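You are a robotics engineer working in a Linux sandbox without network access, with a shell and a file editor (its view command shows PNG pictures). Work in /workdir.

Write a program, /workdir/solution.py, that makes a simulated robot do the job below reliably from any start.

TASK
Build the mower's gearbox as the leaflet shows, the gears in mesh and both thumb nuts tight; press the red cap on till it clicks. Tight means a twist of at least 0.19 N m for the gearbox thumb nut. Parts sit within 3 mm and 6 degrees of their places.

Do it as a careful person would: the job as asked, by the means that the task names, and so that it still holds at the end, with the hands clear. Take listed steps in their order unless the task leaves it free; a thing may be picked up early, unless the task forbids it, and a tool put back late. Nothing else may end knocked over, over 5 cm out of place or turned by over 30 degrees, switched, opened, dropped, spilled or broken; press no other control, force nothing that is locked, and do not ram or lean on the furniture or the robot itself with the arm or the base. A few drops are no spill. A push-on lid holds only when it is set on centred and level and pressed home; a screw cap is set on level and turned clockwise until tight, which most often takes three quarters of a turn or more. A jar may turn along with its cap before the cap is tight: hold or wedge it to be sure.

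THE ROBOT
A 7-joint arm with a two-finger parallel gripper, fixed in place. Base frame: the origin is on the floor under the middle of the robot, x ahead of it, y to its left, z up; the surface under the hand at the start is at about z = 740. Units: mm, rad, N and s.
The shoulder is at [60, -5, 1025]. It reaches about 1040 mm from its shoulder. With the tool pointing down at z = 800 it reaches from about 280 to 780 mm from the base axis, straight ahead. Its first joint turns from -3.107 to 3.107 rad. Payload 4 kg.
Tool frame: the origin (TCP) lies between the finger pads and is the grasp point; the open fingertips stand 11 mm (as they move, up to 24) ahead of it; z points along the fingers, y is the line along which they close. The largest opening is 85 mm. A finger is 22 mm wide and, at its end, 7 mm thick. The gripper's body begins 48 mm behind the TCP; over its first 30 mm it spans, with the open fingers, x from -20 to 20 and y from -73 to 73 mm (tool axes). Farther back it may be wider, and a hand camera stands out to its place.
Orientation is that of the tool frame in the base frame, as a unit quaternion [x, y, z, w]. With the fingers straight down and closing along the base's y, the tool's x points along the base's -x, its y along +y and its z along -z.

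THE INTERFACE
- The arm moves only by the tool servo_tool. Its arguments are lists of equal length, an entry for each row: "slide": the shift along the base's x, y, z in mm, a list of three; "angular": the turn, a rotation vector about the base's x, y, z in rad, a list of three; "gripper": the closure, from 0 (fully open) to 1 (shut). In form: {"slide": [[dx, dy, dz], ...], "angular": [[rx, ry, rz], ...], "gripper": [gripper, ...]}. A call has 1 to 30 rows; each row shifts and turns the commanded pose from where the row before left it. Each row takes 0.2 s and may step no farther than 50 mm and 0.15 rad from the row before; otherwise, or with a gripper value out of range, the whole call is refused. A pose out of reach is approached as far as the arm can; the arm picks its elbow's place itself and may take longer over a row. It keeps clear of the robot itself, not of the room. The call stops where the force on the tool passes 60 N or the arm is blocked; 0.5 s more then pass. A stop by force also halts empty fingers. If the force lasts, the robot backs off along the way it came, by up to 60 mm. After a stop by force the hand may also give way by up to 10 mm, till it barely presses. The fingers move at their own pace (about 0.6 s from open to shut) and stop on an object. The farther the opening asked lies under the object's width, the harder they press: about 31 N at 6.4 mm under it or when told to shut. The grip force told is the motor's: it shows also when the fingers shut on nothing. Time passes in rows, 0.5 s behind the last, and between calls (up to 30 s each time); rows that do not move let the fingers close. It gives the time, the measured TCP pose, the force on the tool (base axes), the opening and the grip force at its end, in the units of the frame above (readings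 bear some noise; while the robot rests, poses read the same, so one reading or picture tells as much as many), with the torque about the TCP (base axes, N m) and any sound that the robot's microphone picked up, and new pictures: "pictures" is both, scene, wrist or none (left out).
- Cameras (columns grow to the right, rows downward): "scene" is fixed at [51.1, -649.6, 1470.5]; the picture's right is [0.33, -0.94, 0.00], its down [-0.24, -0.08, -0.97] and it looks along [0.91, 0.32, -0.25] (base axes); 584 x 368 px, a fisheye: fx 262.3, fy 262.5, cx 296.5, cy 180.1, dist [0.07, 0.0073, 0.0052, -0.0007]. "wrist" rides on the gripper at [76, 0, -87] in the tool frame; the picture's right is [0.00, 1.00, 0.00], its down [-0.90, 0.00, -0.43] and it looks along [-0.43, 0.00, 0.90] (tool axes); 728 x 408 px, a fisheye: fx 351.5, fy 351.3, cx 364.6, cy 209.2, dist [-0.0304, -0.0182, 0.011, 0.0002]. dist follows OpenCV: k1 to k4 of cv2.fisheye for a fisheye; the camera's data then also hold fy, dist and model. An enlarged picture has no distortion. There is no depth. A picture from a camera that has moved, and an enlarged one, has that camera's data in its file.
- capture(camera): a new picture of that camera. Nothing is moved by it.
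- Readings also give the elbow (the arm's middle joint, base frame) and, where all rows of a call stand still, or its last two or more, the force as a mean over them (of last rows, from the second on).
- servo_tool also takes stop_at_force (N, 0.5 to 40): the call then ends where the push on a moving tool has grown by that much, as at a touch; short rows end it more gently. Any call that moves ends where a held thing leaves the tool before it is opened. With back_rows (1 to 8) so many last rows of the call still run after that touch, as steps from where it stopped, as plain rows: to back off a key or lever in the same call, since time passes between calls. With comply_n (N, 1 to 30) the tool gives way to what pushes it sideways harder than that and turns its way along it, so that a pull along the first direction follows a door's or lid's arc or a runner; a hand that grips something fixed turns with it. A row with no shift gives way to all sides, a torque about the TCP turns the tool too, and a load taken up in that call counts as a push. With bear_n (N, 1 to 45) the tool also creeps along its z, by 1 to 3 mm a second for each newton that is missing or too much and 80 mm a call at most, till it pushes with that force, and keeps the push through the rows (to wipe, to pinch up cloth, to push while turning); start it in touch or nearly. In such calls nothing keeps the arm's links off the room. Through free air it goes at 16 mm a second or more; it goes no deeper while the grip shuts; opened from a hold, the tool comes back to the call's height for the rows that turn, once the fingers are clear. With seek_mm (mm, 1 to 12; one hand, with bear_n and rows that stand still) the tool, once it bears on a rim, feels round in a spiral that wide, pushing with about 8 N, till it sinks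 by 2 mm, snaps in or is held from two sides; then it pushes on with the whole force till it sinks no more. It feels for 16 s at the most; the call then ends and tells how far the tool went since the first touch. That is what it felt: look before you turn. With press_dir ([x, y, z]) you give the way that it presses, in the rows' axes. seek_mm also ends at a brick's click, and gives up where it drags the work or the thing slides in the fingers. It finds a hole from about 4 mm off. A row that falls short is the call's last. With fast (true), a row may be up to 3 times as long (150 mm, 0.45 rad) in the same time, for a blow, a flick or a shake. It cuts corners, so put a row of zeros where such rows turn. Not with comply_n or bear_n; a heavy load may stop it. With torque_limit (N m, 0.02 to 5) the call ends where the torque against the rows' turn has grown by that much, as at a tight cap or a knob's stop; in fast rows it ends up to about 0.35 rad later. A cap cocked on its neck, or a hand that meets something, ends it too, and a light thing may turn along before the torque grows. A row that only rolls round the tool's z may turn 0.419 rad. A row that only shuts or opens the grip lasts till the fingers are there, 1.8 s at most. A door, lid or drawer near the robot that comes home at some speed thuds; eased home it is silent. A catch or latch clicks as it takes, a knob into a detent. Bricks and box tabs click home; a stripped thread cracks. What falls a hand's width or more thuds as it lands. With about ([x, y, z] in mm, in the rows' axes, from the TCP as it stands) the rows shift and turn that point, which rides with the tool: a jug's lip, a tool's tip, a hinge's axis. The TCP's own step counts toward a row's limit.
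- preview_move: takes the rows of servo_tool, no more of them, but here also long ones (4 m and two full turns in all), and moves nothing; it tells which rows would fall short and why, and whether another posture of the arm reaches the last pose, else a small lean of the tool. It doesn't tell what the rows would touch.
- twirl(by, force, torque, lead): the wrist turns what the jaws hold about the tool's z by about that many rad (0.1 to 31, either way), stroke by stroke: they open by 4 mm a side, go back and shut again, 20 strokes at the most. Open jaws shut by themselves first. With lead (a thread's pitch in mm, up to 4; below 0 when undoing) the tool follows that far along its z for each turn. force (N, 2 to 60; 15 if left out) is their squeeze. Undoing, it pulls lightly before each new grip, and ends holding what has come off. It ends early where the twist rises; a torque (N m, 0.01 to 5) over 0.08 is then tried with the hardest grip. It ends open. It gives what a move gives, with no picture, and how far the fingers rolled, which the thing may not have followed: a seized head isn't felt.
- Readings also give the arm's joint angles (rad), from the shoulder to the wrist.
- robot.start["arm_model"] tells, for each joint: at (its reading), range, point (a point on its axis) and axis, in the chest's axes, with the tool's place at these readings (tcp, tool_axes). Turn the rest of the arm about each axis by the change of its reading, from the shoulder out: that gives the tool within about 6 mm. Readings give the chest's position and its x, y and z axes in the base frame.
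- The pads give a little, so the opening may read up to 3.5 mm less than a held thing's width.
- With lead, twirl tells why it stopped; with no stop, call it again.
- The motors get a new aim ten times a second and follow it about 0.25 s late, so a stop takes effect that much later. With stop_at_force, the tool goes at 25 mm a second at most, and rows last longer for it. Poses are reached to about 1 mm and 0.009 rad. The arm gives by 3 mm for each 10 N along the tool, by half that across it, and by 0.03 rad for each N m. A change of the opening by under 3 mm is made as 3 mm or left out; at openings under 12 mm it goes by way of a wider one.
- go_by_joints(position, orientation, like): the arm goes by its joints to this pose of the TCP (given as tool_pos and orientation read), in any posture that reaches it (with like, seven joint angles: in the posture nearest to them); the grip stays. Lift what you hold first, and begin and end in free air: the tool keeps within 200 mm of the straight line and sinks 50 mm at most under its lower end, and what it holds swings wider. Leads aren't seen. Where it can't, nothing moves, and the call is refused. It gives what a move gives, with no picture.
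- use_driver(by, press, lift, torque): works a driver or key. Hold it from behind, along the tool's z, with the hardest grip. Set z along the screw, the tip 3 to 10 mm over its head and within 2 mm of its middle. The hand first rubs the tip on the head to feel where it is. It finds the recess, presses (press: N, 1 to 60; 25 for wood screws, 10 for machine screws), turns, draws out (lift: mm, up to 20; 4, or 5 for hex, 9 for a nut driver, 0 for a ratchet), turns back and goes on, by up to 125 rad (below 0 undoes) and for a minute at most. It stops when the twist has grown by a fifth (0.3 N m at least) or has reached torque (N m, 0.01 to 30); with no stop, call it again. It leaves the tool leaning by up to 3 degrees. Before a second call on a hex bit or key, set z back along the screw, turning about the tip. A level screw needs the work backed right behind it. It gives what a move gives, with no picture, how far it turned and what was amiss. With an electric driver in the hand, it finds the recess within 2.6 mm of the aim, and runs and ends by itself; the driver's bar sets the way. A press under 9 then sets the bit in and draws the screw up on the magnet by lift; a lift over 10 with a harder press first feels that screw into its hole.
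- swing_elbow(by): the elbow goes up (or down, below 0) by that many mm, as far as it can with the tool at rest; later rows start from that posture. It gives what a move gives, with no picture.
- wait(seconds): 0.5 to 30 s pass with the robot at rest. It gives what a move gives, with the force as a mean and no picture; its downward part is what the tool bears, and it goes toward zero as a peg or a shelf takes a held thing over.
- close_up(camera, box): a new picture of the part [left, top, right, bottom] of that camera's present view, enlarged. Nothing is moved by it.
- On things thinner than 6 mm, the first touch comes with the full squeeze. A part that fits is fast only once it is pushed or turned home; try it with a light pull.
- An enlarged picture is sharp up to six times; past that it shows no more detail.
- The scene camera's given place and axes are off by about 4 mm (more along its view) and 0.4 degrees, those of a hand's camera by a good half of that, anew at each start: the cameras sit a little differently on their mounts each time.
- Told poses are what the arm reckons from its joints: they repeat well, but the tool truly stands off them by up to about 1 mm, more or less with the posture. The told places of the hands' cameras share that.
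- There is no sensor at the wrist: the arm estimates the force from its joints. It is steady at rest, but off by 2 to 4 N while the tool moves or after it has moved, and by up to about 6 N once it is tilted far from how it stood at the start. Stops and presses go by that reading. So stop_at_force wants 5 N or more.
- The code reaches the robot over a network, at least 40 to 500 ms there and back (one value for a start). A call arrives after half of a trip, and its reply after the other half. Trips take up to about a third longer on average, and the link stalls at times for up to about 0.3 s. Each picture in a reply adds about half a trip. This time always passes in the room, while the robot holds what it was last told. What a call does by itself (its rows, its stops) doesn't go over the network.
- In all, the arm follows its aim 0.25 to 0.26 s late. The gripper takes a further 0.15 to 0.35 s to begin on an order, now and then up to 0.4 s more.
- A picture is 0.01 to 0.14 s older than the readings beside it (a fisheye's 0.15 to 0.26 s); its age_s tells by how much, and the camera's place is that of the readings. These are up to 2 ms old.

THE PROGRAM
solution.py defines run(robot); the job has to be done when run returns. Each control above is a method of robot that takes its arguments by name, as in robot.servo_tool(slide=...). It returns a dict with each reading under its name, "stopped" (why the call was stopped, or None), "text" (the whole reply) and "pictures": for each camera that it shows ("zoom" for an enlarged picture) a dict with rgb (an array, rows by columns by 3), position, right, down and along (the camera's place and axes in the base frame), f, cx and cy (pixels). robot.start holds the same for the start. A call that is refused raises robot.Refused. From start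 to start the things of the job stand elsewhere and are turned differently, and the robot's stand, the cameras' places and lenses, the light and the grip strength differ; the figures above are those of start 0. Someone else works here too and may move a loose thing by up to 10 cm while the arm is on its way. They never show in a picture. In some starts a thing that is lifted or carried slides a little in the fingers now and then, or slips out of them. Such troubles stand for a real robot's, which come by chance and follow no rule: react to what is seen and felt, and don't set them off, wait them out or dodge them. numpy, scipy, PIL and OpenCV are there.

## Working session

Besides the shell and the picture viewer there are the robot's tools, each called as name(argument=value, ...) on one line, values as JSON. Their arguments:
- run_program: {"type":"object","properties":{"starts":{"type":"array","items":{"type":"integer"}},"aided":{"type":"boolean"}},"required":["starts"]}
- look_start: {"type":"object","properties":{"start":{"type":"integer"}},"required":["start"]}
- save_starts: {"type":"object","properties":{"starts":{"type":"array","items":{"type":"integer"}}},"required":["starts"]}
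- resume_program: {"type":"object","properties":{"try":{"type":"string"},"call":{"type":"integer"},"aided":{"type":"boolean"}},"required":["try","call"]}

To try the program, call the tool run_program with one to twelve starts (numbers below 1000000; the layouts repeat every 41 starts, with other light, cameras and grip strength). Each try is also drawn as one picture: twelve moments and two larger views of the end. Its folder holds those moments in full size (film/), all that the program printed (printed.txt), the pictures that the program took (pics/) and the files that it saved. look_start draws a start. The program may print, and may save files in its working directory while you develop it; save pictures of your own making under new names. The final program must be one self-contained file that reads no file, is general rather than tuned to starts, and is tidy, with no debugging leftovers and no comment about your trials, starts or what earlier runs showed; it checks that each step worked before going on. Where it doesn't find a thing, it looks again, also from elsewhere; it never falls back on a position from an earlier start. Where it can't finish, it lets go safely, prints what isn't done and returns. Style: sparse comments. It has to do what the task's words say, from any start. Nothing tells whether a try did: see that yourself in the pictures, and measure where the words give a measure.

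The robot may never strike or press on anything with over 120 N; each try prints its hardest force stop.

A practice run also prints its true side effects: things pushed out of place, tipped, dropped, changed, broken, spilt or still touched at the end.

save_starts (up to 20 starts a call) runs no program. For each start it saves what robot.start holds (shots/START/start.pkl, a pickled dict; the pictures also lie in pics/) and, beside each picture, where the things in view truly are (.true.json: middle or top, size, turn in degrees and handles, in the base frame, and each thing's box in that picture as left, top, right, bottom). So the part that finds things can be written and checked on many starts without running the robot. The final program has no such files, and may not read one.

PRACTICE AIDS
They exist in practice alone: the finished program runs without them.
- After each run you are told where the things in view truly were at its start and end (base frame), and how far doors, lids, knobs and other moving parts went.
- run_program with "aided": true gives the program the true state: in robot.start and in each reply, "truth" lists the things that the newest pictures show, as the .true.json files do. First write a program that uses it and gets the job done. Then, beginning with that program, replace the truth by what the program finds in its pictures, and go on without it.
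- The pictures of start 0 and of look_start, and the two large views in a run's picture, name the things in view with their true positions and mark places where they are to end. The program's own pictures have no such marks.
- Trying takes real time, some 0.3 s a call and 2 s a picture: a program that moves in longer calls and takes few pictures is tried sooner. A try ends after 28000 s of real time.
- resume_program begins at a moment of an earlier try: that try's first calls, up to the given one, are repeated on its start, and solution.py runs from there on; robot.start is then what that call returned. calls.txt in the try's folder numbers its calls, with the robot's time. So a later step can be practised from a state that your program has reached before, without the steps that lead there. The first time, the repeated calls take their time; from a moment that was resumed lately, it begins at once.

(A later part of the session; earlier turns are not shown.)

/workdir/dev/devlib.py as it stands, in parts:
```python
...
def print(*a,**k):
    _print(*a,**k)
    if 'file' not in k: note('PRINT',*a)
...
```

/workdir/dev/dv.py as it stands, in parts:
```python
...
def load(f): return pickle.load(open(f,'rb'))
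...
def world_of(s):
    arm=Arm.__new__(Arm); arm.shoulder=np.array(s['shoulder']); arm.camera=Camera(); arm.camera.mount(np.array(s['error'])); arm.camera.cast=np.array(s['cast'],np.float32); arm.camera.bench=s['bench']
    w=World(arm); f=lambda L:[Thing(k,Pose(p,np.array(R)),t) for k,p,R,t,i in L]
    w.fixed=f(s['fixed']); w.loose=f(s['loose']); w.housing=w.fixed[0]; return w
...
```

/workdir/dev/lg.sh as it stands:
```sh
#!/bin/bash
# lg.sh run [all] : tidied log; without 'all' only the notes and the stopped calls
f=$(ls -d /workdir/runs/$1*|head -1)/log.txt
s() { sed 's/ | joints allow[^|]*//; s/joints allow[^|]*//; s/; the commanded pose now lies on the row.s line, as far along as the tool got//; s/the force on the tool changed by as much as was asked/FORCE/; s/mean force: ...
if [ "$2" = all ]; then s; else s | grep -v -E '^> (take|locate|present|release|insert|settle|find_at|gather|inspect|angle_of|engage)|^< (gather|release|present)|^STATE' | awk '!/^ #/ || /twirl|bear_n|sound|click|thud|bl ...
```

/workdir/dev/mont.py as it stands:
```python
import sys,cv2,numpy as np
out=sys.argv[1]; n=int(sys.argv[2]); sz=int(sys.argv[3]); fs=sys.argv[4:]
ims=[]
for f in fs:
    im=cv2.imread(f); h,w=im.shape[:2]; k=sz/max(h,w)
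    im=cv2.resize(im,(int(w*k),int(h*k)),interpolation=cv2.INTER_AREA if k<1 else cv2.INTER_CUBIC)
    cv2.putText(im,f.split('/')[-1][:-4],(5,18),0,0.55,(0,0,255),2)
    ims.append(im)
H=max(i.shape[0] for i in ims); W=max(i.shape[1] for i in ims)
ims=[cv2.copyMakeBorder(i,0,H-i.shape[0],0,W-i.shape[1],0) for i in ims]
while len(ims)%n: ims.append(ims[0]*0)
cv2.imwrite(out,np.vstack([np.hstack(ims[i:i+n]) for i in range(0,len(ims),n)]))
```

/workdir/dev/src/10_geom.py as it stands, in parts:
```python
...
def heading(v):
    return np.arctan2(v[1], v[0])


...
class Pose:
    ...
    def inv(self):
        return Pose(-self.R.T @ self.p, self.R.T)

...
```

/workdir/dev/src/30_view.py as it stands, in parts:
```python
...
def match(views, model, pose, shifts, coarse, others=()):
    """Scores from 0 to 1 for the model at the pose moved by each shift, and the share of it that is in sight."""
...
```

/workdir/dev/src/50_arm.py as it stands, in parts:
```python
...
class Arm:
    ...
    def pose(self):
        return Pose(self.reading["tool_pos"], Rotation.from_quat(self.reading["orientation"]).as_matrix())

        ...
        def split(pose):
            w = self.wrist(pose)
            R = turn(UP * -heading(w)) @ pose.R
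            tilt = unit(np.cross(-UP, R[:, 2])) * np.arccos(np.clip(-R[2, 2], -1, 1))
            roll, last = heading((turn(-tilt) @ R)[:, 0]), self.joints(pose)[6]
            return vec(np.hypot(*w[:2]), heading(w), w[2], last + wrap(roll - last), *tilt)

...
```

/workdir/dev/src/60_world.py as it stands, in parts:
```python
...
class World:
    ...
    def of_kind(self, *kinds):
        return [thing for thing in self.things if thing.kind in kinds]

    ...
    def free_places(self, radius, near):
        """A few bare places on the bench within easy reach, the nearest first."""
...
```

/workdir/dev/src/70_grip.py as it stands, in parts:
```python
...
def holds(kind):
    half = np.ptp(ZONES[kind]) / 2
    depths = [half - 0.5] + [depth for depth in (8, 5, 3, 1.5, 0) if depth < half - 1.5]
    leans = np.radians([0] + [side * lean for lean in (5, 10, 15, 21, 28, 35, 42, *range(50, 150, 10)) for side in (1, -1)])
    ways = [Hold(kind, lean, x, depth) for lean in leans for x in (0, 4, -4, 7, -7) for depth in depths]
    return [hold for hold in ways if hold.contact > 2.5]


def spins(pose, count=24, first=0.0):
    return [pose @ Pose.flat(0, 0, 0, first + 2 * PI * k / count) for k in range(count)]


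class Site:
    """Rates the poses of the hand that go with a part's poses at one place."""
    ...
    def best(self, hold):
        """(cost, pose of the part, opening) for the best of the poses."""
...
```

run_program(starts=[0,1,2,3,4,5], aided=true)

```text
start 0: the program ran to its end; ended at 1154 s after 547 calls; force stops 0; side effects: none; picture: runs/020_start0/film.png
truly, at the start (base frame, mm): bronze bushing middle [242.0, 450.0, 751.0], turned 150.0 degrees; plain shaft middle [580.0, 169.0, 788.0], turned -46.0 degrees; plain shaft middle [610.0, 138.0, 788.0], turned -46.0 degrees; short spacer middle [314.0, 637.0, 744.0], turned -134.0 degrees; double gear middle [43.0, 578.0, 752.0], turned 53.0 degrees; long spacer middle [163.0, 389.0, 751.0], turned -148.0 degrees; long spacer middle [195.0, 422.0, 751.0], turned 145.0 degrees; double gear middle [155.0, 494.0, 752.0], turned -129.0 degrees; short spacer middle [320.0, 534.0, 744.0], turned 179.0 degrees; input shaft middle [860.0, 99.0, 794.0], turned -156.0 degrees; output shaft middle [521.0, 70.0, 780.0], turned -118.0 degrees; bronze gear middle [679.0, -108.0, 749.0], turned -143.0 degrees; gearbox cover middle [341.0, 219.0, 752.0], turned -43.0 degrees; belt pulley middle [545.0, -11.0, 749.0], turned 128.0 degrees; gearbox thumb nut middle [359.0, 585.0, 752.0], turned -160.0 degrees; gearbox thumb nut middle [53.0, 421.0, 752.0], turned 44.0 degrees
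truly, at the end (base frame, mm): bronze bushing middle [509.0, 297.0, 767.0], turned 150.0 degrees; plain shaft middle [580.0, 169.0, 788.0], turned -46.0 degrees; dowel pin middle [573.0, 354.0, 748.0], turned 129.0 degrees; bronze bushing middle [382.0, 425.0, 767.0], turned 134.0 degrees; plain shaft middle [610.0, 138.0, 788.0], turned -46.0 degrees; dowel pin middle [367.0, 353.0, 829.0], turned -134.0 degrees; short spacer middle [314.0, 637.0, 744.0], turned -134.0 degrees; double gear middle [43.0, 578.0, 752.0], turned 53.0 degrees; long spacer middle [163.0, 389.0, 751.0], turned -148.0 degrees; long spacer middle [195.0, 422.0, 751.0], turned 145.0 degrees; double gear middle [155.0, 494.0, 752.0], turned -129.0 degrees; short spacer middle [320.0, 534.0, 744.0], turned 179.0 degrees; input shaft middle [860.0, 99.0, 794.0], turned -156.0 degrees; output shaft middle [521.0, 70.0, 780.0], turned -118.0 degrees; bronze gear middle [679.0, -108.0, 749.0], turned -143.0 degrees; gearbox cover middle [341.0, 219.0, 752.0], turned -43.0 degrees
Trouble: the dowel pin slipped out of the fingers.
Trouble: there is no way to take the dowel pin.
Trouble: there is no way to take the dowel pin.
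Trouble: there is no way to take the dowel pin.
Trouble: there is no way to take the dowel pin.
Trouble: there is no way to take the dowel pin.
Trouble: there is no way to take the dowel pin.
Trouble: there is no way to take the dowel pin.
Stopped: the dowel pin could not be fitted. Not fitted: dowel pin, plain shaft, plain shaft, output shaft, input shaft, short spacer, long spacer, double gear, double gear, bronze gear, long spacer, short spacer, cover, thumb nut, thumb nut, pulley, red cap.
calls 547 views 155 real 952

start 1: the program ran to its end; ended at 2248 s after 818 calls; force stops 0; side effects: none; picture: runs/020_start1/film.png
truly, at the start (base frame, mm): bronze bushing middle [328.0, 87.0, 751.0], turned 91.0 degrees; plain shaft middle [442.0, -405.0, 788.0], turned -90.0 degrees; dowel pin middle [459.0, -646.0, 754.0], turned 166.0 degrees; bronze bushing middle [723.0, 67.0, 751.0], turned 74.0 degrees; plain shaft middle [442.0, -448.0, 788.0], turned -90.0 degrees; dowel pin middle [390.0, -133.0, 754.0], turned 23.0 degrees; short spacer middle [374.0, 100.0, 744.0], turned -46.0 degrees; double gear middle [466.0, 212.0, 752.0], turned 51.0 degrees; long spacer middle [457.0, 22.0, 751.0], turned -138.0 degrees; long spacer middle [567.0, -106.0, 751.0], turned -140.0 degrees; double gear middle [299.0, 208.0, 752.0], turned -13.0 degrees; short spacer middle [481.0, 73.0, 744.0], turned -146.0 degrees; input shaft middle [313.0, -573.0, 794.0], turned 155.0 degrees; output shaft middle [535.0, -381.0, 780.0], turned 119.0 degrees; bronze gear middle [255.0, -446.0, 749.0], turned -95.0 degrees; gearbox cover middle [300.0, -170.0, 752.0], turned -90.0 degrees
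truly, at the end (base frame, mm): plain shaft middle [470.0, -130.0, 794.0], turned 135.0 degrees; dowel pin middle [531.0, -265.0, 829.0], turned 151.0 degrees; plain shaft middle [470.0, -190.0, 794.0], turned 180.0 degrees; output shaft middle [470.0, -250.0, 796.0], turned 44.0 degrees; gearbox cover middle [470.0, -170.0, 838.0], turned -90.0 degrees; belt pulley middle [470.0, -70.0, 845.0], turned 3.0 degrees; gearbox thumb nut middle [470.0, -23.0, 847.0], turned 57.0 degrees; gearbox thumb nut middle [470.0, -317.0, 847.0], turned 70.0 degrees; red shaft cap middle [470.0, -70.0, 862.0], turned -87.0 degrees
Trouble: the short spacer is no longer where it was.
The gearbox is built.
calls 818 views 153 real 1245

start 2: the program ran to its end; ended at 2260 s after 793 calls; force stops 0; side effects: none; picture: runs/020_start2/film.png
truly, at the start (base frame, mm): bronze bushing middle [408.0, 604.0, 751.0], turned -133.0 degrees; plain shaft middle [670.0, 97.0, 788.0], turned -45.0 degrees; bronze bushing middle [170.0, 387.0, 751.0], turned -117.0 degrees; plain shaft middle [700.0, 67.0, 788.0], turned -45.0 degrees; short spacer middle [406.0, 435.0, 744.0], turned 14.0 degrees; double gear middle [257.0, 519.0, 752.0], turned -64.0 degrees; long spacer middle [328.0, 686.0, 751.0], turned 18.0 degrees; long spacer middle [451.0, 499.0, 751.0], turned -48.0 degrees; double gear middle [68.0, 450.0, 752.0], turned 151.0 degrees; short spacer middle [320.0, 415.0, 744.0], turned -3.0 degrees; input shaft middle [757.0, -151.0, 794.0], turned -159.0 degrees; output shaft middle [731.0, 239.0, 780.0], turned 35.0 degrees; bronze gear middle [588.0, -24.0, 749.0], turned 149.0 degrees; gearbox cover middle [403.0, 155.0, 752.0], turned -40.0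 degrees; belt pulley middle [856.0, 215.0, 749.0], turned -34.0 degrees; gearbox thumb nut middle [233.0, 272.0, 752.0], turned 139.0 degrees
truly, at the end (base frame, mm): plain shaft middle [495.0, 312.0, 794.0], turned -91.0 degrees; dowel pin middle [634.0, 259.0, 829.0], turned 87.0 degrees; plain shaft middle [538.0, 269.0, 794.0], turned -89.0 degrees; output shaft middle [580.0, 226.0, 796.0], turned 49.0 degrees; gearbox cover middle [523.0, 283.0, 838.0], turned -45.0 degrees; belt pulley middle [453.0, 354.0, 845.0], turned 49.0 degrees; gearbox thumb nut middle [419.0, 387.0, 847.0], turned 104.0 degrees; gearbox thumb nut middle [627.0, 179.0, 847.0], turned 116.0 degrees; red shaft cap middle [453.0, 354.0, 862.0], turned -171.0 degrees; gearbox leaflet middle [722.0, 473.0, 873.0], turned -46.0 degrees
The gearbox is built.
calls 793 views 150 real 1166

start 3: the program ran to its end; ended at 137 s after 66 calls; force stops 0; side effects: none; picture: runs/020_start3/film.png
truly, at the start (base frame, mm): bronze bushing middle [265.0, 641.0, 751.0], turned 79.0 degrees; plain shaft middle [634.0, 274.0, 788.0], turned -45.0 degrees; dowel pin middle [555.0, 265.0, 754.0], turned 32.0 degrees; bronze bushing middle [419.0, 679.0, 751.0], turned -179.0 degrees; plain shaft middle [665.0, 244.0, 788.0], turned -45.0 degrees; dowel pin middle [595.0, 91.0, 754.0], turned -22.0 degrees; short spacer middle [259.0, 541.0, 744.0], turned -99.0 degrees; double gear middle [398.0, 822.0, 752.0], turned 163.0 degrees; long spacer middle [99.0, 626.0, 751.0], turned 122.0 degrees; long spacer middle [191.0, 582.0, 751.0], turned 41.0 degrees; double gear middle [38.0, 718.0, 752.0], turned 168.0 degrees; short spacer middle [463.0, 729.0, 744.0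], turned -23.0 degrees; input shaft middle [694.0, 324.0, 794.0], turned 116.0 degrees; output shaft middle [708.0, 41.0, 780.0], turned 152.0 degrees; bronze gear middle [503.0, 167.0, 749.0], turned -33.0 degrees; gearbox cover middle [355.0, 351.0, 752.0], turned -44.0 degrees
truly, at the end (base frame, mm): bronze bushing middle [265.0, 641.0, 751.0], turned 79.0 degrees; plain shaft middle [634.0, 274.0, 788.0], turned -45.0 degrees; dowel pin middle [555.0, 265.0, 754.0], turned 32.0 degrees; bronze bushing middle [419.0, 679.0, 751.0], turned -179.0 degrees; plain shaft middle [665.0, 244.0, 788.0], turned -45.0 degrees; dowel pin middle [595.0, 91.0, 754.0], turned -22.0 degrees; short spacer middle [259.0, 541.0, 744.0], turned -99.0 degrees; double gear middle [398.0, 822.0, 752.0], turned 163.0 degrees; long spacer middle [99.0, 626.0, 751.0], turned 122.0 degrees; long spacer middle [191.0, 582.0, 751.0], turned 41.0 degrees; double gear middle [38.0, 718.0, 752.0], turned 168.0 degrees; input shaft middle [694.0, 324.0, 794.0], turned 116.0 degrees; output shaft middle [708.0, 41.0, 780.0], turned 152.0 degrees; bronze gear middle [503.0, 167.0, 749.0], turned -33.0 degrees; gearbox cover middle [355.0, 351.0, 752.0], turned -44.0 degrees; belt pulley middle [834.0, 206.0, 749.0], turned -34.0 degrees
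Stopped: no place to look from. Not fitted: bushing, bushing, dowel pin, dowel pin, plain shaft, plain shaft, output shaft, input shaft, short spacer, long spacer, double gear, double gear, bronze gear, long spacer, short spacer, cover, thumb nut, thumb nut, pulley, red cap.
calls 66 views 18 real 178

start 4: the program ran to its end; ended at 1931 s after 801 calls; force stops 0; side effects: none; picture: runs/020_start4/film.png
truly, at the start (base frame, mm): bronze bushing middle [609.0, 139.0, 751.0], turned -2.0 degrees; plain shaft middle [492.0, -255.0, 788.0], turned -90.0 degrees; dowel pin middle [636.0, -340.0, 754.0], turned -161.0 degrees; bronze bushing middle [383.0, 423.0, 751.0], turned -116.0 degrees; plain shaft middle [492.0, -298.0, 788.0], turned -90.0 degrees; short spacer middle [688.0, 199.0, 744.0], turned -136.0 degrees; double gear middle [491.0, 365.0, 752.0], turned -93.0 degrees; long spacer middle [603.0, 395.0, 751.0], turned -47.0 degrees; long spacer middle [426.0, 480.0, 751.0], turned -39.0 degrees; double gear middle [354.0, 322.0, 752.0], turned 70.0 degrees; short spacer middle [492.0, 214.0, 744.0], turned 133.0 degrees; input shaft middle [407.0, -520.0, 794.0], turned -57.0 degrees; output shaft middle [607.0, -290.0, 780.0], turned 72.0 degrees; bronze gear middle [352.0, -280.0, 749.0], turned -96.0 degrees; gearbox cover middle [350.0, -20.0, 752.0], turned -90.0 degrees; belt pulley middle [552.0, -504.0, 749.0], turned -80.0 degrees
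truly, at the end (base frame, mm): plain shaft middle [520.0, 20.0, 794.0], turned 135.0 degrees; dowel pin middle [581.0, -115.0, 829.0], turned 34.0 degrees; plain shaft middle [520.0, -40.0, 794.0], turned -180.0 degrees; output shaft middle [520.0, -101.0, 796.0], turned 1.0 degrees; gearbox cover middle [520.0, -20.0, 838.0], turned -90.0 degrees; belt pulley middle [520.0, 79.0, 845.0], turned 33.0 degrees; gearbox thumb nut middle [520.0, 127.0, 847.0], turned 43.0 degrees; gearbox thumb nut middle [520.0, -167.0, 847.0], turned -115.0 degrees; red shaft cap middle [520.0, 79.0, 862.0], turned -164.0 degrees; gearbox leaflet middle [771.0, -76.0, 873.0], turned -93.0 degrees
Trouble: the red cap is no longer where it was.
The gearbox is built.
calls 801 views 151 real 1116

start 5: the program ran to its end; ended at 1128 s after 621 calls; force stops 0; side effects: none; picture: runs/020_start5/film.png
truly, at the start (base frame, mm): bronze bushing middle [323.0, 29.0, 751.0], turned -67.0 degrees; plain shaft middle [489.0, -403.0, 788.0], turned -95.0 degrees; dowel pin middle [565.0, -451.0, 754.0], turned 173.0 degrees; bronze bushing middle [742.0, 83.0, 751.0], turned 3.0 degrees; plain shaft middle [485.0, -446.0, 788.0], turned -95.0 degrees; dowel pin middle [516.0, -650.0, 754.0], turned -81.0 degrees; short spacer middle [505.0, 57.0, 744.0], turned -39.0 degrees; double gear middle [538.0, 246.0, 752.0], turned 60.0 degrees; long spacer middle [448.0, 40.0, 751.0], turned -67.0 degrees; long spacer middle [619.0, -177.0, 751.0], turned -24.0 degrees; double gear middle [393.0, 255.0, 752.0], turned 88.0 degrees; short spacer middle [645.0, 151.0, 744.0], turned 12.0 degrees; input shaft middle [674.0, -499.0, 794.0], turned 157.0 degrees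; output shaft middle [454.0, -314.0, 788.0], turned -86.0 degrees; bronze gear middle [327.0, -501.0, 749.0], turned 117.0 degrees; gearbox cover middle [356.0, -183.0, 752.0], turned -90.0 degrees
truly, at the end (base frame, mm): plain shaft middle [520.0, -130.0, 794.0], turned 146.0 degrees; dowel pin middle [459.0, -110.0, 829.0], turned 83.0 degrees; plain shaft middle [520.0, -190.0, 794.0], turned 172.0 degrees; dowel pin middle [581.0, -265.0, 829.0], turned -111.0 degrees; input shaft middle [520.0, -70.0, 810.0], turned 112.0 degrees; output shaft middle [520.0, -250.0, 796.0], turned 34.0 degrees; gearbox cover middle [520.0, -170.0, 838.0], turned -90.0 degrees; belt pulley middle [563.0, -392.0, 749.0], turned -91.0 degrees; gearbox thumb nut middle [390.0, 56.0, 752.0], turned 28.0 degrees; gearbox thumb nut middle [609.0, 4.0, 752.0], turned 85.0 degrees; red shaft cap middle [482.0, -644.0, 747.0], turned 36.0 degrees
Trouble: there is no way to take the thumb nut.
Trouble: there is no way to take the thumb nut.
Trouble: there is no way to take the thumb nut.
Trouble: there is no way to take the thumb nut.
Trouble: there is no way to take the thumb nut.
Trouble: there is no way to take the thumb nut.
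Trouble: there is no way to take the thumb nut.
Stopped: the thumb nut could not be fitted. Not fitted: thumb nut, thumb nut, pulley, red cap.
calls 621 views 138 real 892
```

```bash
cd /workdir; echo "--- 3"; dev/lg.sh 020_start3 all | tail -8 | cut -c1-220; echo "--- 5"; dev/lg.sh 020_start5 | grep -A14 "===== 16" | cut -c1-220; echo "--- 0"; dev/lg.sh 020_start0 all | grep -A60 "===== 3" | cut -c1-200
```

```text
--- 3
> gather thumb nut 2
> inspect <thumb nut [-15.7 382.5 751.8] tilt 79 trust 0.18>
! inspect Failed('no place to look from')
! gather Failed('no place to look from')
PRINT Stopped: no place to look from. Not fitted: bushing, bushing, dowel pin, dowel pin, plain shaft, plain shaft, output shaft, input shaft, short spacer, long spacer, double gear, double gear, bronze gear, long spacer
 #64 t131 9 rows [ 0. 0. 70.] [0. 0. 0.] g0.00 -> [147.2 -0.5 976.3] F [1.1, 0.5, 0.6] w 85.2 0.1 
 #65 t134 9 rows [ 0. 0. 70.] [0. 0. 0.] g0.00 -> [ 147.4 0.4 1045.9] F [1.1, 0.1, 1.5] w 85.2 0.1 
 #66 t137 11 rows [-17.2 -16.7 70. ] [0. 0. 0.] g0.00 -> [ 146.1 -23.8 1115.8] F [-0.5, -0.5, 1.9] w 85.2 0.0 
--- 5
===== 16 thumb nut t 868.2
> fetch thumb nut <P [-47. 0. 831.]> 0
< inspect v103 <thumb nut [-74.4 90. 751.9] tilt 79 trust 0.57> no truth 3s
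> put_aside <thumb nut [-74.4 90. 751.9] tilt 79 trust 0.57> Site
< put_aside False <thumb nut [-74.4 90. 751.9] tilt 79 trust 0.57> no truth 4s
> make_room [609.01 4.01 751.92] <thumb nut [-74.4 90. 751.9] tilt 79 trust 0.57>
< make_room False <thumb nut [-74.4 90. 751.9] tilt 79 trust 0.57> no truth 0s
< inspect v104 <thumb nut [-74.6 89.7 752. ] tilt 78 trust 0.52> no truth 3s
> put_aside <thumb nut [-74.6 89.7 752. ] tilt 78 trust 0.52> Site
< put_aside False <thumb nut [-74.6 89.7 752. ] tilt 78 trust 0.52> no truth 3s
> make_room [608.65 4.22 751.97] <thumb nut [-74.6 89.7 752. ] tilt 78 trust 0.52>
< make_room False <thumb nut [-74.6 89.7 752. ] tilt 78 trust 0.52> no truth 0s
< inspect v105 <thumb nut [-126. -130.2 752.1] tilt 79 trust 0.57> no truth 4s
> put_aside <thumb nut [-126. -130.2 752.1] tilt 79 trust 0.57> Site
< put_aside False <thumb nut [-126. -130.2 752.1] tilt 79 trust 0.57> no truth 3s
--- 0
===== 3 dowel pin t 334.8
> fetch dowel pin <P [195. 60.9 815. ]> 0.75
> gather dowel pin 1
 #173 t339 16 rows [166.7 -11.8 110.6] [ 0.8 -17.8 79.8] g0.80 -> [ 165.9 48.2 1036.9] F [-0.3, 1.4, -0.3] w 16.8 0.1 
 #174 t341 4 rows [-0.2 0.1 0. ] [-0.3 -0.1 0.1] g0.80 -> [ 165.5 48.2 1036.6] F [-0.6, 0.6, -2.2] w 16.8 0.1 
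 #175 look v042 [174. 100. 740.]
> inspect <dowel pin [182.5 85. 744. ] tilt 90 trust 0.29>
 #176 t346 3 rows [0. 0. 0.] [0. 0. 0.] g0.00 -> [ 165.5 48.2 1036.7] F [-0.6, 0.8, -2.2] w 85.3 0.0 
 #177 t348 8 rows [ 5.9 20.2 -175.1] [ -3.5 15.2 -46.3] g0.00 -> [154.9 66.7 862.1] F [-1.2, -0.6, 0.4] w 85.3 0.0 
 #178 t350 7 rows [ 0.3 -0.4 -35.5] [ 0.1 -0.2 0.1] g0.00 -> [156. 66.3 826.4] F [-0.6, -0.7, 0.2] w 85.3 0.1 
 #179 look v043 [182. 85. 744.]
< inspect v043 <dowel pin [180.9 83.6 744. ] tilt 90 trust 0.22> true [184.8 85.7 748. ] tilt 70 z [738.0, 758.0] yaw 174 8s
 #180 t357 9 rows [-12.9 -35.3 210.5] [ 3.6 -15.2 45.3] g0.00 -> [ 171.8 31.5 1037.9] F [0.2, 0.2, -0.9] w 85.3 0.1 
 #181 t358 4 rows [ 0.6 0.5 -1. ] [-0.4 -0. 0. ] g0.00 -> [ 171.3 33.1 1036.2] F [-0.5, -0.6, 1.0] w 85.3 0.1 
 #182 look v044 [181. 84. 740.]
 #183 t362 2 rows [ -4.7 -25.3 0.7] [ 0.1 0.2 -1.9] g0.00 -> [ 185.6 11.6 1037.1] F [-0.5, -1.0, 1.0] w 85.3 0.1 
 #184 t363 4 rows [ 0.5 0. -0.2] [ 0.1 -0.3 -0. ] g0.00 -> [ 186.3 12.5 1037.1] F [-1.5, 0.5, 0.6] w 85.3 0.1 
 #185 look v045 [197. 63. 740.]
 #186 t367 2 rows [-1.8 40.9 -0.2] [ 0.1 -0.1 3.5] g0.00 -> [ 156.1 40.1 1036.8] F [-0.6, -0.1, 0.6] w 85.3 0.1 
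 #187 t368 4 rows [0. 0.1 0.1] [-0. 0.1 0.1] g0.00 -> [ 156.3 39.9 1036.7] F [-0.5, -1.8, -0.2] w 85.3 0.1 
 #188 look v046 [164. 92. 740.]
> inspect <dowel pin [185.8 86.7 744. ] tilt 90 trust 0.34>
 #189 t375 11 rows [ 50.6 22.7 -96.9] [-28.7 17.5 41.8] g0.00 -> [175.4 91.7 939.7] F [-1.6, 0.4, 0.4] w 85.3 0.1 
 #190 t377 8 rows [ 6.5 5. -69.9] [-0.2 -0.3 -0. ] g0.00 -> [177. 99.5 869.5] F [-1.5, -0.7, -0.8] w 85.3 0.1 
 #191 look v047 [186. 87. 744.]
< inspect v047 <dowel pin [184.9 86. 744. ] tilt 90 trust 0.23> true [184.8 85.7 748. ] tilt 70 z [738.0, 758.0] yaw 174 8s
< gather [<dowel pin [186. 93. 754.] tilt 0 trust 0.20>] 38s
> inspect <dowel pin [186. 93. 754.] tilt 0 trust 0.20>
 #192 t383 9 rows [-18.7 16.9 35. ] [-8.4 -2.6 45.8] g0.00 -> [151.4 98.5 904.5] F [0.3, -2.1, 0.3] w 85.3 0.1 
 #193 t385 6 rows [ 0.1 -0.5 -28.5] [-0.4 0.2 -0. ] g0.00 -> [152.3 98.3 876. ] F [-0.2, 0.1, 0.1] w 85.3 0.0 
 #194 look v048 [186. 93. 754.]
< inspect v048 <dowel pin [195.3 93.3 754. ] tilt 0 trust 0.07> true [184.8 85.7 748. ] tilt 70 z [738.0, 758.0] yaw 174 6s
> gather dowel pin 1
< gather [<dowel pin [187.3 87.2 744. ] tilt 90 trust 0.29>] 0s
> inspect <dowel pin [187.3 87.2 744. ] tilt 90 trust 0.29>
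 #195 t391 8 rows [ 19.5 -16.8 28.8] [ 8.9 2.4 -45.7] g0.00 -> [177.3 99.7 905. ] F [-1.5, -0.5, -1.0] w 85.3 0.1 
 #196 t393 7 rows [ 0.8 -0.1 -35.2] [ 0.2 0.2 -0.3] g0.00 -> [179. 100.6 869.3] F [-0.4, -0.3, -0.6] w 85.3 0.1 
 #197 look v049 [187. 87. 744.]
< inspect v049 <dowel pin [187.3 88.6 744. ] tilt 90 trust 0.24> true [184.8 85.7 748. ] tilt 70 z [738.0, 758.0] yaw 174 7s
> gather dowel pin 1
 #198 t400 13 rows [-45.6 -43.8 167.6] [ 27.8 -17.9 -43.6] g0.00 -> [ 177.5 38.2 1037.4] F [-1.0, 1.6, -1.1] w 85.3 0.1 
 #199 t401 4 rows [-0.4 -0.8 -0.5] [-0.1 -0. -0. ] g0.00 -> [ 177.5 36.9 1037. ] F [-1.2, 0.2, -0.7] w 85.3 0.1 
 #200 look v050 [187. 89. 740.]
 #201 t403 2 rows [ 9.1 -1.8 -0.1] [-0.1 -0. -0.7] g0.00 -> [ 185.5 42.1 1036.5] F [0.6, -0.2, 0.1] w 85.3 0.0 
 #202 t404 4 rows [-0.2 0.2 0.4] [0.2 0. 0.1] g0.00 -> [ 185.4 42. 1037.4] F [0.0, 1.8, 0.6] w 85.3 0.1 
 #203 look v051 [195. 93. 740.]
 #204 t409 2 rows [-12. 1.8 -0.5] [0.2 0.2 0.9] g0.00 -> [ 175.2 34.2 1036.1] F [-0.4, 1.5, -1.0] w 85.3 0.0 
 #205 t410 4 rows [0.7 0.1 0.8] [-0.2 -0.1 -0. ] g0.00 -> [ 175.6 35. 1037.8] F [-1.3, 0.0, -0.1] w 85.3 0.0 
 #206 look v052 [185. 86. 740.]
> hunt dowel pin [] [0]
< hunt [] 0s
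> hunt dowel pin [] []
< hunt [] 0s
> overview
 #207 t415 15 rows [-531.9 239.1 99.1] [-0.2 -0.2 61.6] g0.00 -> [-368.8 -172. 1136.4] F [0.3, 0.0, 0.3] w 85.3 0.0 
 #208 t416 swing_elbow {'by': 150} -> [-368.8 -172.5 1137.1] F [-1.7, 0.1, -2.4] w 85.3 0.1 out of reach, approached as far as the arm can: row 1
 #209 t418 4 rows [-0.4 0.3 -0.2] [ 0.2 0.2 -0.1] g0.00 -> [-368.8 -172.3 1136.9] F [-1.8, 0.0, -2.2] w 85.3 0.1 
 #210 look v053 [-410. -140. 740.]
 #211 t421 14 rows [ 200.9 -173. 0. ] [ 0. 0.8 25. ] g0.00 -> [-104.5 -152.4 1136.1] F [-1.1, -0.6, -1.4] w 85.3 0.0 
 #212 t422 swing_elbow {'by': 150} -> [-105. -152.3 1136. ] F [-1.6, -0.7, -2.1] w 85.3 0.1 out of reach, approached as far as the arm can: row 1
 #213 t424 4 rows [ 0.4 -0.4 0.9] [-0.3 -0.4 0. ] g0.00 -> [-104.5 -152.5 1137.4] F [-1.3, 0.0, -1.3] w 85.3 0.0 
```

```bash
cd /workdir; dev/lg.sh 020_start0 all | grep -B22 -A6 "slipped" | head -45 | cut -c1-230; python dev/mont.py dev/a.png 3 480 runs/020_start0/v043.png runs/020_start0/v047.png runs/020_start5/v103.png
```

```text
 #125 look v031 [181. 106. 754.]
< inspect v031 <dowel pin [181.6 105.9 754. ] tilt 0 trust 0.67> true [181.2 106.2 754. ] tilt 0 z [740.0, 768.0] yaw 136 4s
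> take <dowel pin [181.6 105.9 754. ] tilt 0 trust 0.67> <plan 0.70 lean 0 x 0 contact 9.0 open 24>
 #126 t255 3 rows [17.5 10.8 -3.5] [ 5.3 -6.7 9.9] g0.00 -> [180.8 106.4 837.3] F [-0.8, 0.2, -0.3] w 85.3 0.0 
 #127 t257 4 rows [ 0.3 -1. -0.3] [ 0.3 -0. 0. ] g0.00 -> [181.8 106. 837. ] F [0.1, -0.7, -1.4] w 85.3 0.1 
 #128 t259 3 rows [0. 0. 0.] [0. 0. 0.] g0.72 -> [182.1 105.6 836.7] F [-0.5, -1.7, -1.6] w 23.5 0.1 
 #129 look v032 [182. 106. 754.]
> locate <dowel pin [181.6 105.9 754. ] tilt 0 trust 0.67> [v032]
< locate None <dowel pin [181.7 105.8 754. ] tilt 0 trust 0.67> true [181.2 106.2 754. ] tilt 0 z [740.0, 768.0] yaw 136 0s
 #130 t260 1 rows [-0.1 0.3 -7.7] [-0.1 -0.1 0. ] g0.72 -> [181.9 105.9 829.1] F [-0.8, -0.2, -1.9] w 23.5 0.1 
 #131 t263 10 rows [ -0.2 0. -47.1] [-0.2 0.3 0. ] g0.72 {'stop_at_force': 8} -> [181.9 105.8 781.4] F [-0.6, -0.1, 0.0] w 23.5 0.1 
 #132 t264 wait {'seconds': 0.5} -> [181.9 105.8 781.9] F [-0.3, 0.0, -0.1] w 23.5 0.0 
 #133 look v033 [182. 106. 754.]
> locate <dowel pin [181.7 105.8 754. ] tilt 0 trust 0.67> [v033]
< locate None <dowel pin [181.6 106.1 754. ] tilt 0 trust 0.67> true [181.2 106.2 754. ] tilt 0 z [740.0, 768.0] yaw 136 0s
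 #134 t267 3 rows [0. 0. 0.] [0. 0. 0.] g1.00 -> [181.9 105.7 781.8] F [-0.7, -0.2, 0.0] w 8.0 30.2 
 #135 t268 5 rows [ 0. 0. 25.] [-0. 0. 0.] g1.00 -> [182. 105.5 807.1] F [-2.6, -1.8, 0.0] w 8.0 31.0 
< take None <dowel pin [181.7 105.8 753.7] tilt 0 trust 0.67> true [181.2 106.2 754. ] tilt 0 z [740.0, 768.0] yaw 136 10s
< fetch 0.00 15s
> insert dowel pin 0.00 []
> present dowel pin 0.00
 #136 t270 20 rows [-218.2 -17.1 105. ] [ -0.2 -0. -90.1] g1.00 -> [173.9 99.4 911.5] F [0.0, -1.4, 1.4] w 0.0 24.8 | stopped in row 5: the held thing left the tool; the commanded pose is now the measured one
! present Lost('the dowel pin slipped out of the fingers')
! insert Lost('the dowel pin slipped out of the fingers')
PRINT Trouble: the dowel pin slipped out of the fingers.
 #137 t273 9 rows [ 0. 0. 70.] [0. 0. 0.] g1.00 -> [173.5 99.4 982.5] F [-0.6, -1.8, -0.9] w 0.0 24.8 
> settle dowel pin 0.30
> find_at dowel pin 0.30 False
 #138 t275 3 rows [0. 0. 0.] [0. 0. 0.] g0.00 -> [173.4 99.5 982.1] F [-1.2, -1.3, -1.3] w 85.3 0.0 
 #139 t277 8 rows [-219.5 -32.3 -70.2] [-7.9 8.3 7.9] g0.00 -> [ 41.6 -79.6 911.4] F [0.0, -0.7, -1.1] w 85.3 0.0 
 #140 t279 4 rows [0.4 0.9 0.5] [-0.1 0.1 0.2] g0.00 -> [ 41.3 -77.4 911.8] F [-1.6, -2.4, -1.5] w 85.3 0.1 
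```

View /workdir/dev/a.png

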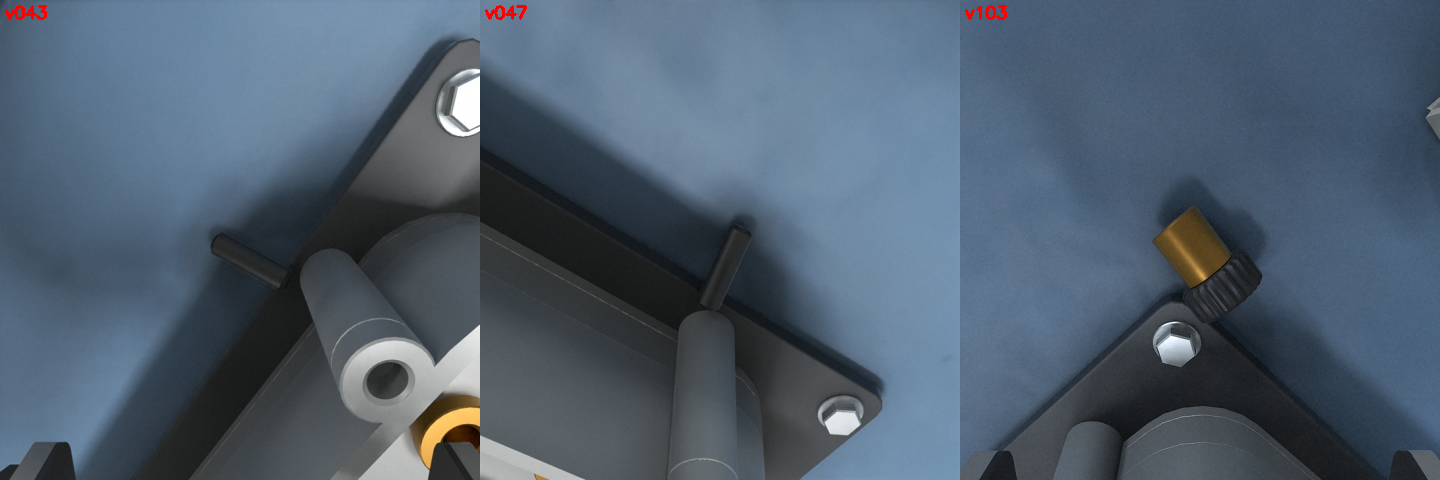

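```bash
cd /workdir; for s in 1 2 4 5; do echo "== $s"; dev/lg.sh 020_start$s | grep -E "sight|insert False|settle False|feel|engage None" | awk '{print}' | python -c "
import sys,re
for l in sys.stdin:
    m=re.match(r' sight \[(.*?)\] \[(.*?)\] score (\S+) <(.*?) \[(.*?)\].*?> (true \[(.*?)\])?',l)
    if not m: print(l[:150].rstrip()); continue
    f=lambda s:[float(x) for x in s.split()]
    x,r,c=f(m[1]),f(m[2]),f(m[5]); e=[round(a-b,1) for a,b in zip(c,f(m[7]))] if m[7] else None
    if max(map(abs,x))>1.2 or max(map(abs,r))>1.2 or float(m[3])<.3 or (e and max(map(abs,e))>1.5): print(m[4],x,r,m[3],'err',e)
"; done
cat > dev/n4.py <<'E'
exec(open('/workdir/dev/dv.py').read())
w=world_of(load('runs/020_start5/v105.pkl')['state'])
for t in w.of_kind('thumb nut'):
    print(w.housing.pose.inv(t.centre), t.centre, t.pose.axis)
    src=Site(w,t,spins(t.pose,24,heading(t.pose.R[2])),True)
    ok=[(round(np.degrees(h.lean)),h.x,round(h.contact,1),round(src.best(h)[0],2)) for h in holds(t.kind) if src.best(h)[1] is not None]
    print(len(ok),ok[:12])
    for p in w.free_places(20,t.centre):
        tg=Site(w,t,spins(Pose(p))); print(w.housing.pose.inv(p),sorted({round(np.degrees(h.lean)) for h in holds(t.kind) if tg.best(h)[1] is not None}))
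E
python dev/n4.py
```

```text
== 1
dowel pin [-0.1, -0.0, 0.4] [0.0, -2.0, -0.0] 0.53 err [-1.2, -1.2, -0.2]
< insert False 10s
double gear [-0.7, 0.2, 0.5] [0.0, 0.2, -0.0] 0.63 err [-1.8, -0.2, -0.7]
short spacer [-0.5, -0.1, -0.1] [-0.0, -1.0, -0.0] 0.59 err [-1.9, -1.1, -1.6]
red cap [-0.3, 0.1, 0.2] [-0.0, -2.2, -0.0] 0.52 err None
== 2
< insert False 7s
short spacer [-0.4, -0.1, -0.8] [0.0, -1.9, 0.0] 0.44 err [0.3, 0.1, 0.2]
thumb nut [-0.7, 0.5, 1.2] [0.0, -0.1, 0.0] 0.63 err [-0.6, 0.1, -2.6]
thumb nut [-0.0, -0.5, 0.0] [-0.0, 0.1, -0.0] 0.40 err [-233.6, -119.7, -61.0]
red cap [-0.3, 0.1, 0.8] [-0.0, -2.4, -0.0] 0.53 err None
== 4
< insert False 9s
< insert False 11s
> feel_for_mouth <P [194.9 60.7 830. ]>
< feel_for_mouth <P [194.5 59.7 830. ]> 2s
input shaft [-0.1, 0.1, -0.9] [0.0, 0.0, -0.0] 0.58 err [0.6, 0.1, 1.6]
double gear [0.2, -0.3, -0.3] [-0.0, 2.3, 0.0] 0.62 err [1.3, 0.0, 0.6]
thumb nut [-0.4, -0.0, 0.5] [-0.0, -5.2, -0.0] 0.57 err None
red cap [-0.3, -0.1, 0.3] [0.0, -2.2, 0.0] 0.58 err None
== 5
dowel pin [-0.4, 0.0, 1.6] [-0.0, -0.0, 0.0] 0.55 err [-1.1, -0.7, -1.7]
< insert False 9s
> feel_for_mouth <P [ 40.2 -60.8 830. ]>
< feel_for_mouth <P [ 38.9 -60.5 830. ]> 2s
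[-126.29 -131.16  752.04] [387.79  55.84 752.04] [-0.86 -0.47  0.18]
75 [(80, 0, np.float64(12.0), np.float64(0.22)), (80, 0, np.float64(11.0), np.float64(0.21)), (80, 0, np.float64(6.0), np.float64(0.21)), (80, 4, np.float64(11.4), np.float64(0.23)), (80, 4, np.float64(10.8), np.float64(0.22)), (80, 4, np.float64(6.0), np.float64(0.21)), (80, -4, np.float64(11.4), np.float64(0.21)), (80, -4, np.float64(10.3), np.float64(0.21)), (80, -4, np.float64(5.7), np.float64(0.2)), (80, 7, np.float64(8.5), np.float64(0.23)), (80, 7, np.float64(8.5), np.float64(0.22)), (80, 7, np.float64(5.5), np.float64(0.22))]
[-180.  -20.  740.] [-60, -50, -42, -35, -28, -21, -15, -10, -5, 0, 5, 10, 15, 21, 28, 35, 42, 50]
[-260.  -40.  740.] [-60, -50, -42, -35, -28, -21, -15, -10, -5, 0, 5, 10, 15, 21, 28, 35, 42, 50]
[-220.   40.  740.] [-60, -50, -42, -35, -28, -21, -15, -10, -5, 0, 5, 10, 15, 21, 28, 35, 42, 50]
[-320.  -80.  740.] [-60, -50, -42, -35, -28, -21, -15, -10, -5, 0, 5, 10, 15, 21, 28, 35, 42, 50]
[-74.59  89.69 751.97] [608.65   4.22 751.97] [-0.06 -0.98  0.21]
8 [(110, 0, np.float64(6.0), np.float64(1.34)), (-110, 0, np.float64(6.0), np.float64(1.34)), (120, 0, np.float64(3.0), np.float64(1.56)), (120, 4, np.float64(2.8), np.float64(1.05)), (120, -7, np.float64(3.0), np.float64(1.05)), (-120, 0, np.float64(3.0), np.float64(1.56)), (-120, -4, np.float64(2.8), np.float64(1.05)), (-120, 7, np.float64(3.0), np.float64(1.05))]
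[-180.   40.  740.] [-60, -50, -42, -35, -28, -21, -15, -10, -5, 0, 5, 10, 15, 21, 28, 35, 42, 50]
[-220.  100.  740.] [-60, -50, -42, -35, -28, -21, -15, -10, -5, 0, 5, 10, 15, 21, 28, 35, 42, 50]
[-220.  -20.  740.] [-60, -50, -42, -35, -28, -21, -15, -10, -5, 0, 5, 10, 15, 21, 28, 35, 42, 50]
[-260.   40.  740.] [-60, -50, -42, -35, -28, -21, -15, -10, -5, 0, 5, 10, 15, 21, 28, 35, 42, 50]
```

```bash
cd /workdir; for s in 1 2 4 5; do echo "== $s"; dev/lg.sh 020_start$s all | grep -v -E "^> (present|sight)|look v" | grep -B6 "insert False" | grep -v "^< present" | cut -c1-190; done
```

```text
== 1
 #185 t404 7 rows [ 0.3 0.7 -46.4] [-0.2 -0.1 -0.1] g0.95 -> [ 59.8 0.5 910.5] F [0.1, 1.1, 0.0] w 11.9 14.1 
 sight [ 0.3 -0. 0. ] [-0.2 0.2 -0. ] score 0.90 <plain shaft [ 60.6 0.4 871.4] tilt 0 trust 0.60> true [ 61.8 0.9 872. ] tilt 0 z [832.0, 912.0] yaw 225
 #187 t407 12 rows [ -0.3 0.3 -57.4] [-0.1 0.2 0.2] g0.95 {'stop_at_force': 10} -> [ 59.1 0.9 852.6] F [-0.6, 0.7, 0.6] w 11.9 14.1 
 #188 t409 5 rows [-0.7 -0.4 -8.5] [ 0.3 -0.1 -0.2] g0.95 {'stop_at_force': 12} -> [ 59.2 0.5 845.8] F [-2.2, 2.7, 2.4] w 11.9 13.9 
 @ lower to 765.0: height 766.7 off [0.1 0.1] rot [-0.2 0.1 -0.2]
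< insert False 10s
== 2
 #155 t364 6 rows [ 0.5 -0.1 -28.4] [ 0.2 -0.1 -0.1] g1.00 -> [196.8 60.7 883.4] F [-1.2, -0.3, 0.5] w 8.1 32.6 
 sight [0. 0.6 0.1] [ 0. -0. -0.] score 0.55 <dowel pin [194.8 60.2 855.3] tilt 0 trust 0.71> true [195.4 60.8 856. ] tilt 0 z [842.0, 870.0] yaw 133
 #157 t366 3 rows [ 0.9 -0.1 -11.3] [ 0.2 -0.2 -0.2] g1.00 {'stop_at_force': 10} -> [197.3 61.5 871.3] F [-0.3, -0.3, 0.1] w 8.1 32.6 
 #158 t368 5 rows [ 0. -0.3 -8.2] [-0.4 -0.1 0.3] g1.00 {'stop_at_force': 12} -> [197.4 61.1 865.5] F [-1.1, -1.0, 2.2] w 8.1 32.5 
 @ lower to 821.0: height 823.4 off [-0.2 -0. ] rot [ 0.1 -0.1 0.1]
< insert False 7s
== 4
 #130 t250 6 rows [ 0.5 0.7 -28.7] [-0.3 0. -0.2] g1.00 -> [ 39.7 -61. 882.9] F [1.0, 1.0, 0.8] w 8.1 43.6 
 sight [-0. 0.4 0.5] [0. 0.1 0. ] score 0.54 <dowel pin [ 40.1 -61.6 855.2] tilt 0 trust 0.73> true [ 40. -61.2 855. ] tilt 1 z [841.0, 870.0] yaw 86
 #132 t252 3 rows [ 0.6 -0. -11.2] [ 0.4 -0.2 0.3] g1.00 {'stop_at_force': 10} -> [ 39.3 -60.2 871.4] F [0.1, 0.6, 1.3] w 8.1 44.4 
 #133 t254 5 rows [-0.2 -0.4 -8.7] [-0.1 -0. -0.2] g1.00 {'stop_at_force': 12} -> [ 39.6 -60.3 865.4] F [-0.8, 2.7, 7.0] w 8.1 44.0 
 @ lower to 821.0: height 823.7 off [0. 0.3] rot [0.2 0. 0.2]
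< insert False 9s
--
 #163 t307 6 rows [ 0.2 -0.5 -28.9] [-0.2 0.2 0.1] g1.00 -> [194.4 60.9 883.1] F [-1.3, 0.6, 0.7] w 8.1 43.9 
 sight [0.1 0.2 0.5] [0. 0. 0.] score 0.56 <dowel pin [194.9 60.4 854.8] tilt 0 trust 0.73> true [194.8 61. 855. ] tilt 1 z [841.0, 869.0] yaw 124
 #165 t309 3 rows [ 0.6 0.1 -10.8] [0.3 0. 0.1] g1.00 {'stop_at_force': 10} -> [194.7 61.1 871.8] F [0.1, 0.2, 0.9] w 8.1 43.8 
 #166 t310 5 rows [ 0.4 0.4 -8.5] [-0.2 0.2 0.1] g1.00 {'stop_at_force': 12} -> [194.2 61.4 866. ] F [-2.3, 0.6, 6.0] w 8.1 43.2 
 @ lower to 821.0: height 823.7 off [-0. 0.2] rot [ 0.2 -0. -0.3]
< insert False 11s
== 5
 #131 t240 6 rows [ 0.2 -0.1 -28.6] [-0.3 -0.2 -0.1] g1.00 -> [ 39.7 -60.5 882.9] F [-0.3, -0.5, 2.8] w 7.9 34.9 
 sight [-0.4 0. 1.6] [-0. -0. 0.] score 0.55 <dowel pin [ 39.5 -60.7 853.3] tilt 0 trust 0.65> true [ 40.6 -60. 855. ] tilt 1 z [841.0, 869.0] yaw 172
 #133 t241 2 rows [ 0.1 -0.7 -9.3] [0.1 0.1 0.3] g1.00 {'stop_at_force': 10} -> [ 40.3 -59.7 873.4] F [0.4, -0.3, 1.5] w 7.9 34.2 
 #134 t242 5 rows [-0.7 -0.1 -8.8] [ 0.1 0.1 -0.1] g1.00 {'stop_at_force': 12} -> [ 39.6 -60.3 866.4] F [-1.1, 1.6, 4.9] w 7.9 34.4 
 @ lower to 821.0: height 822.8 off [0.1 0.8] rot [-0. -0.1 0.1]
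< insert False 9s
```

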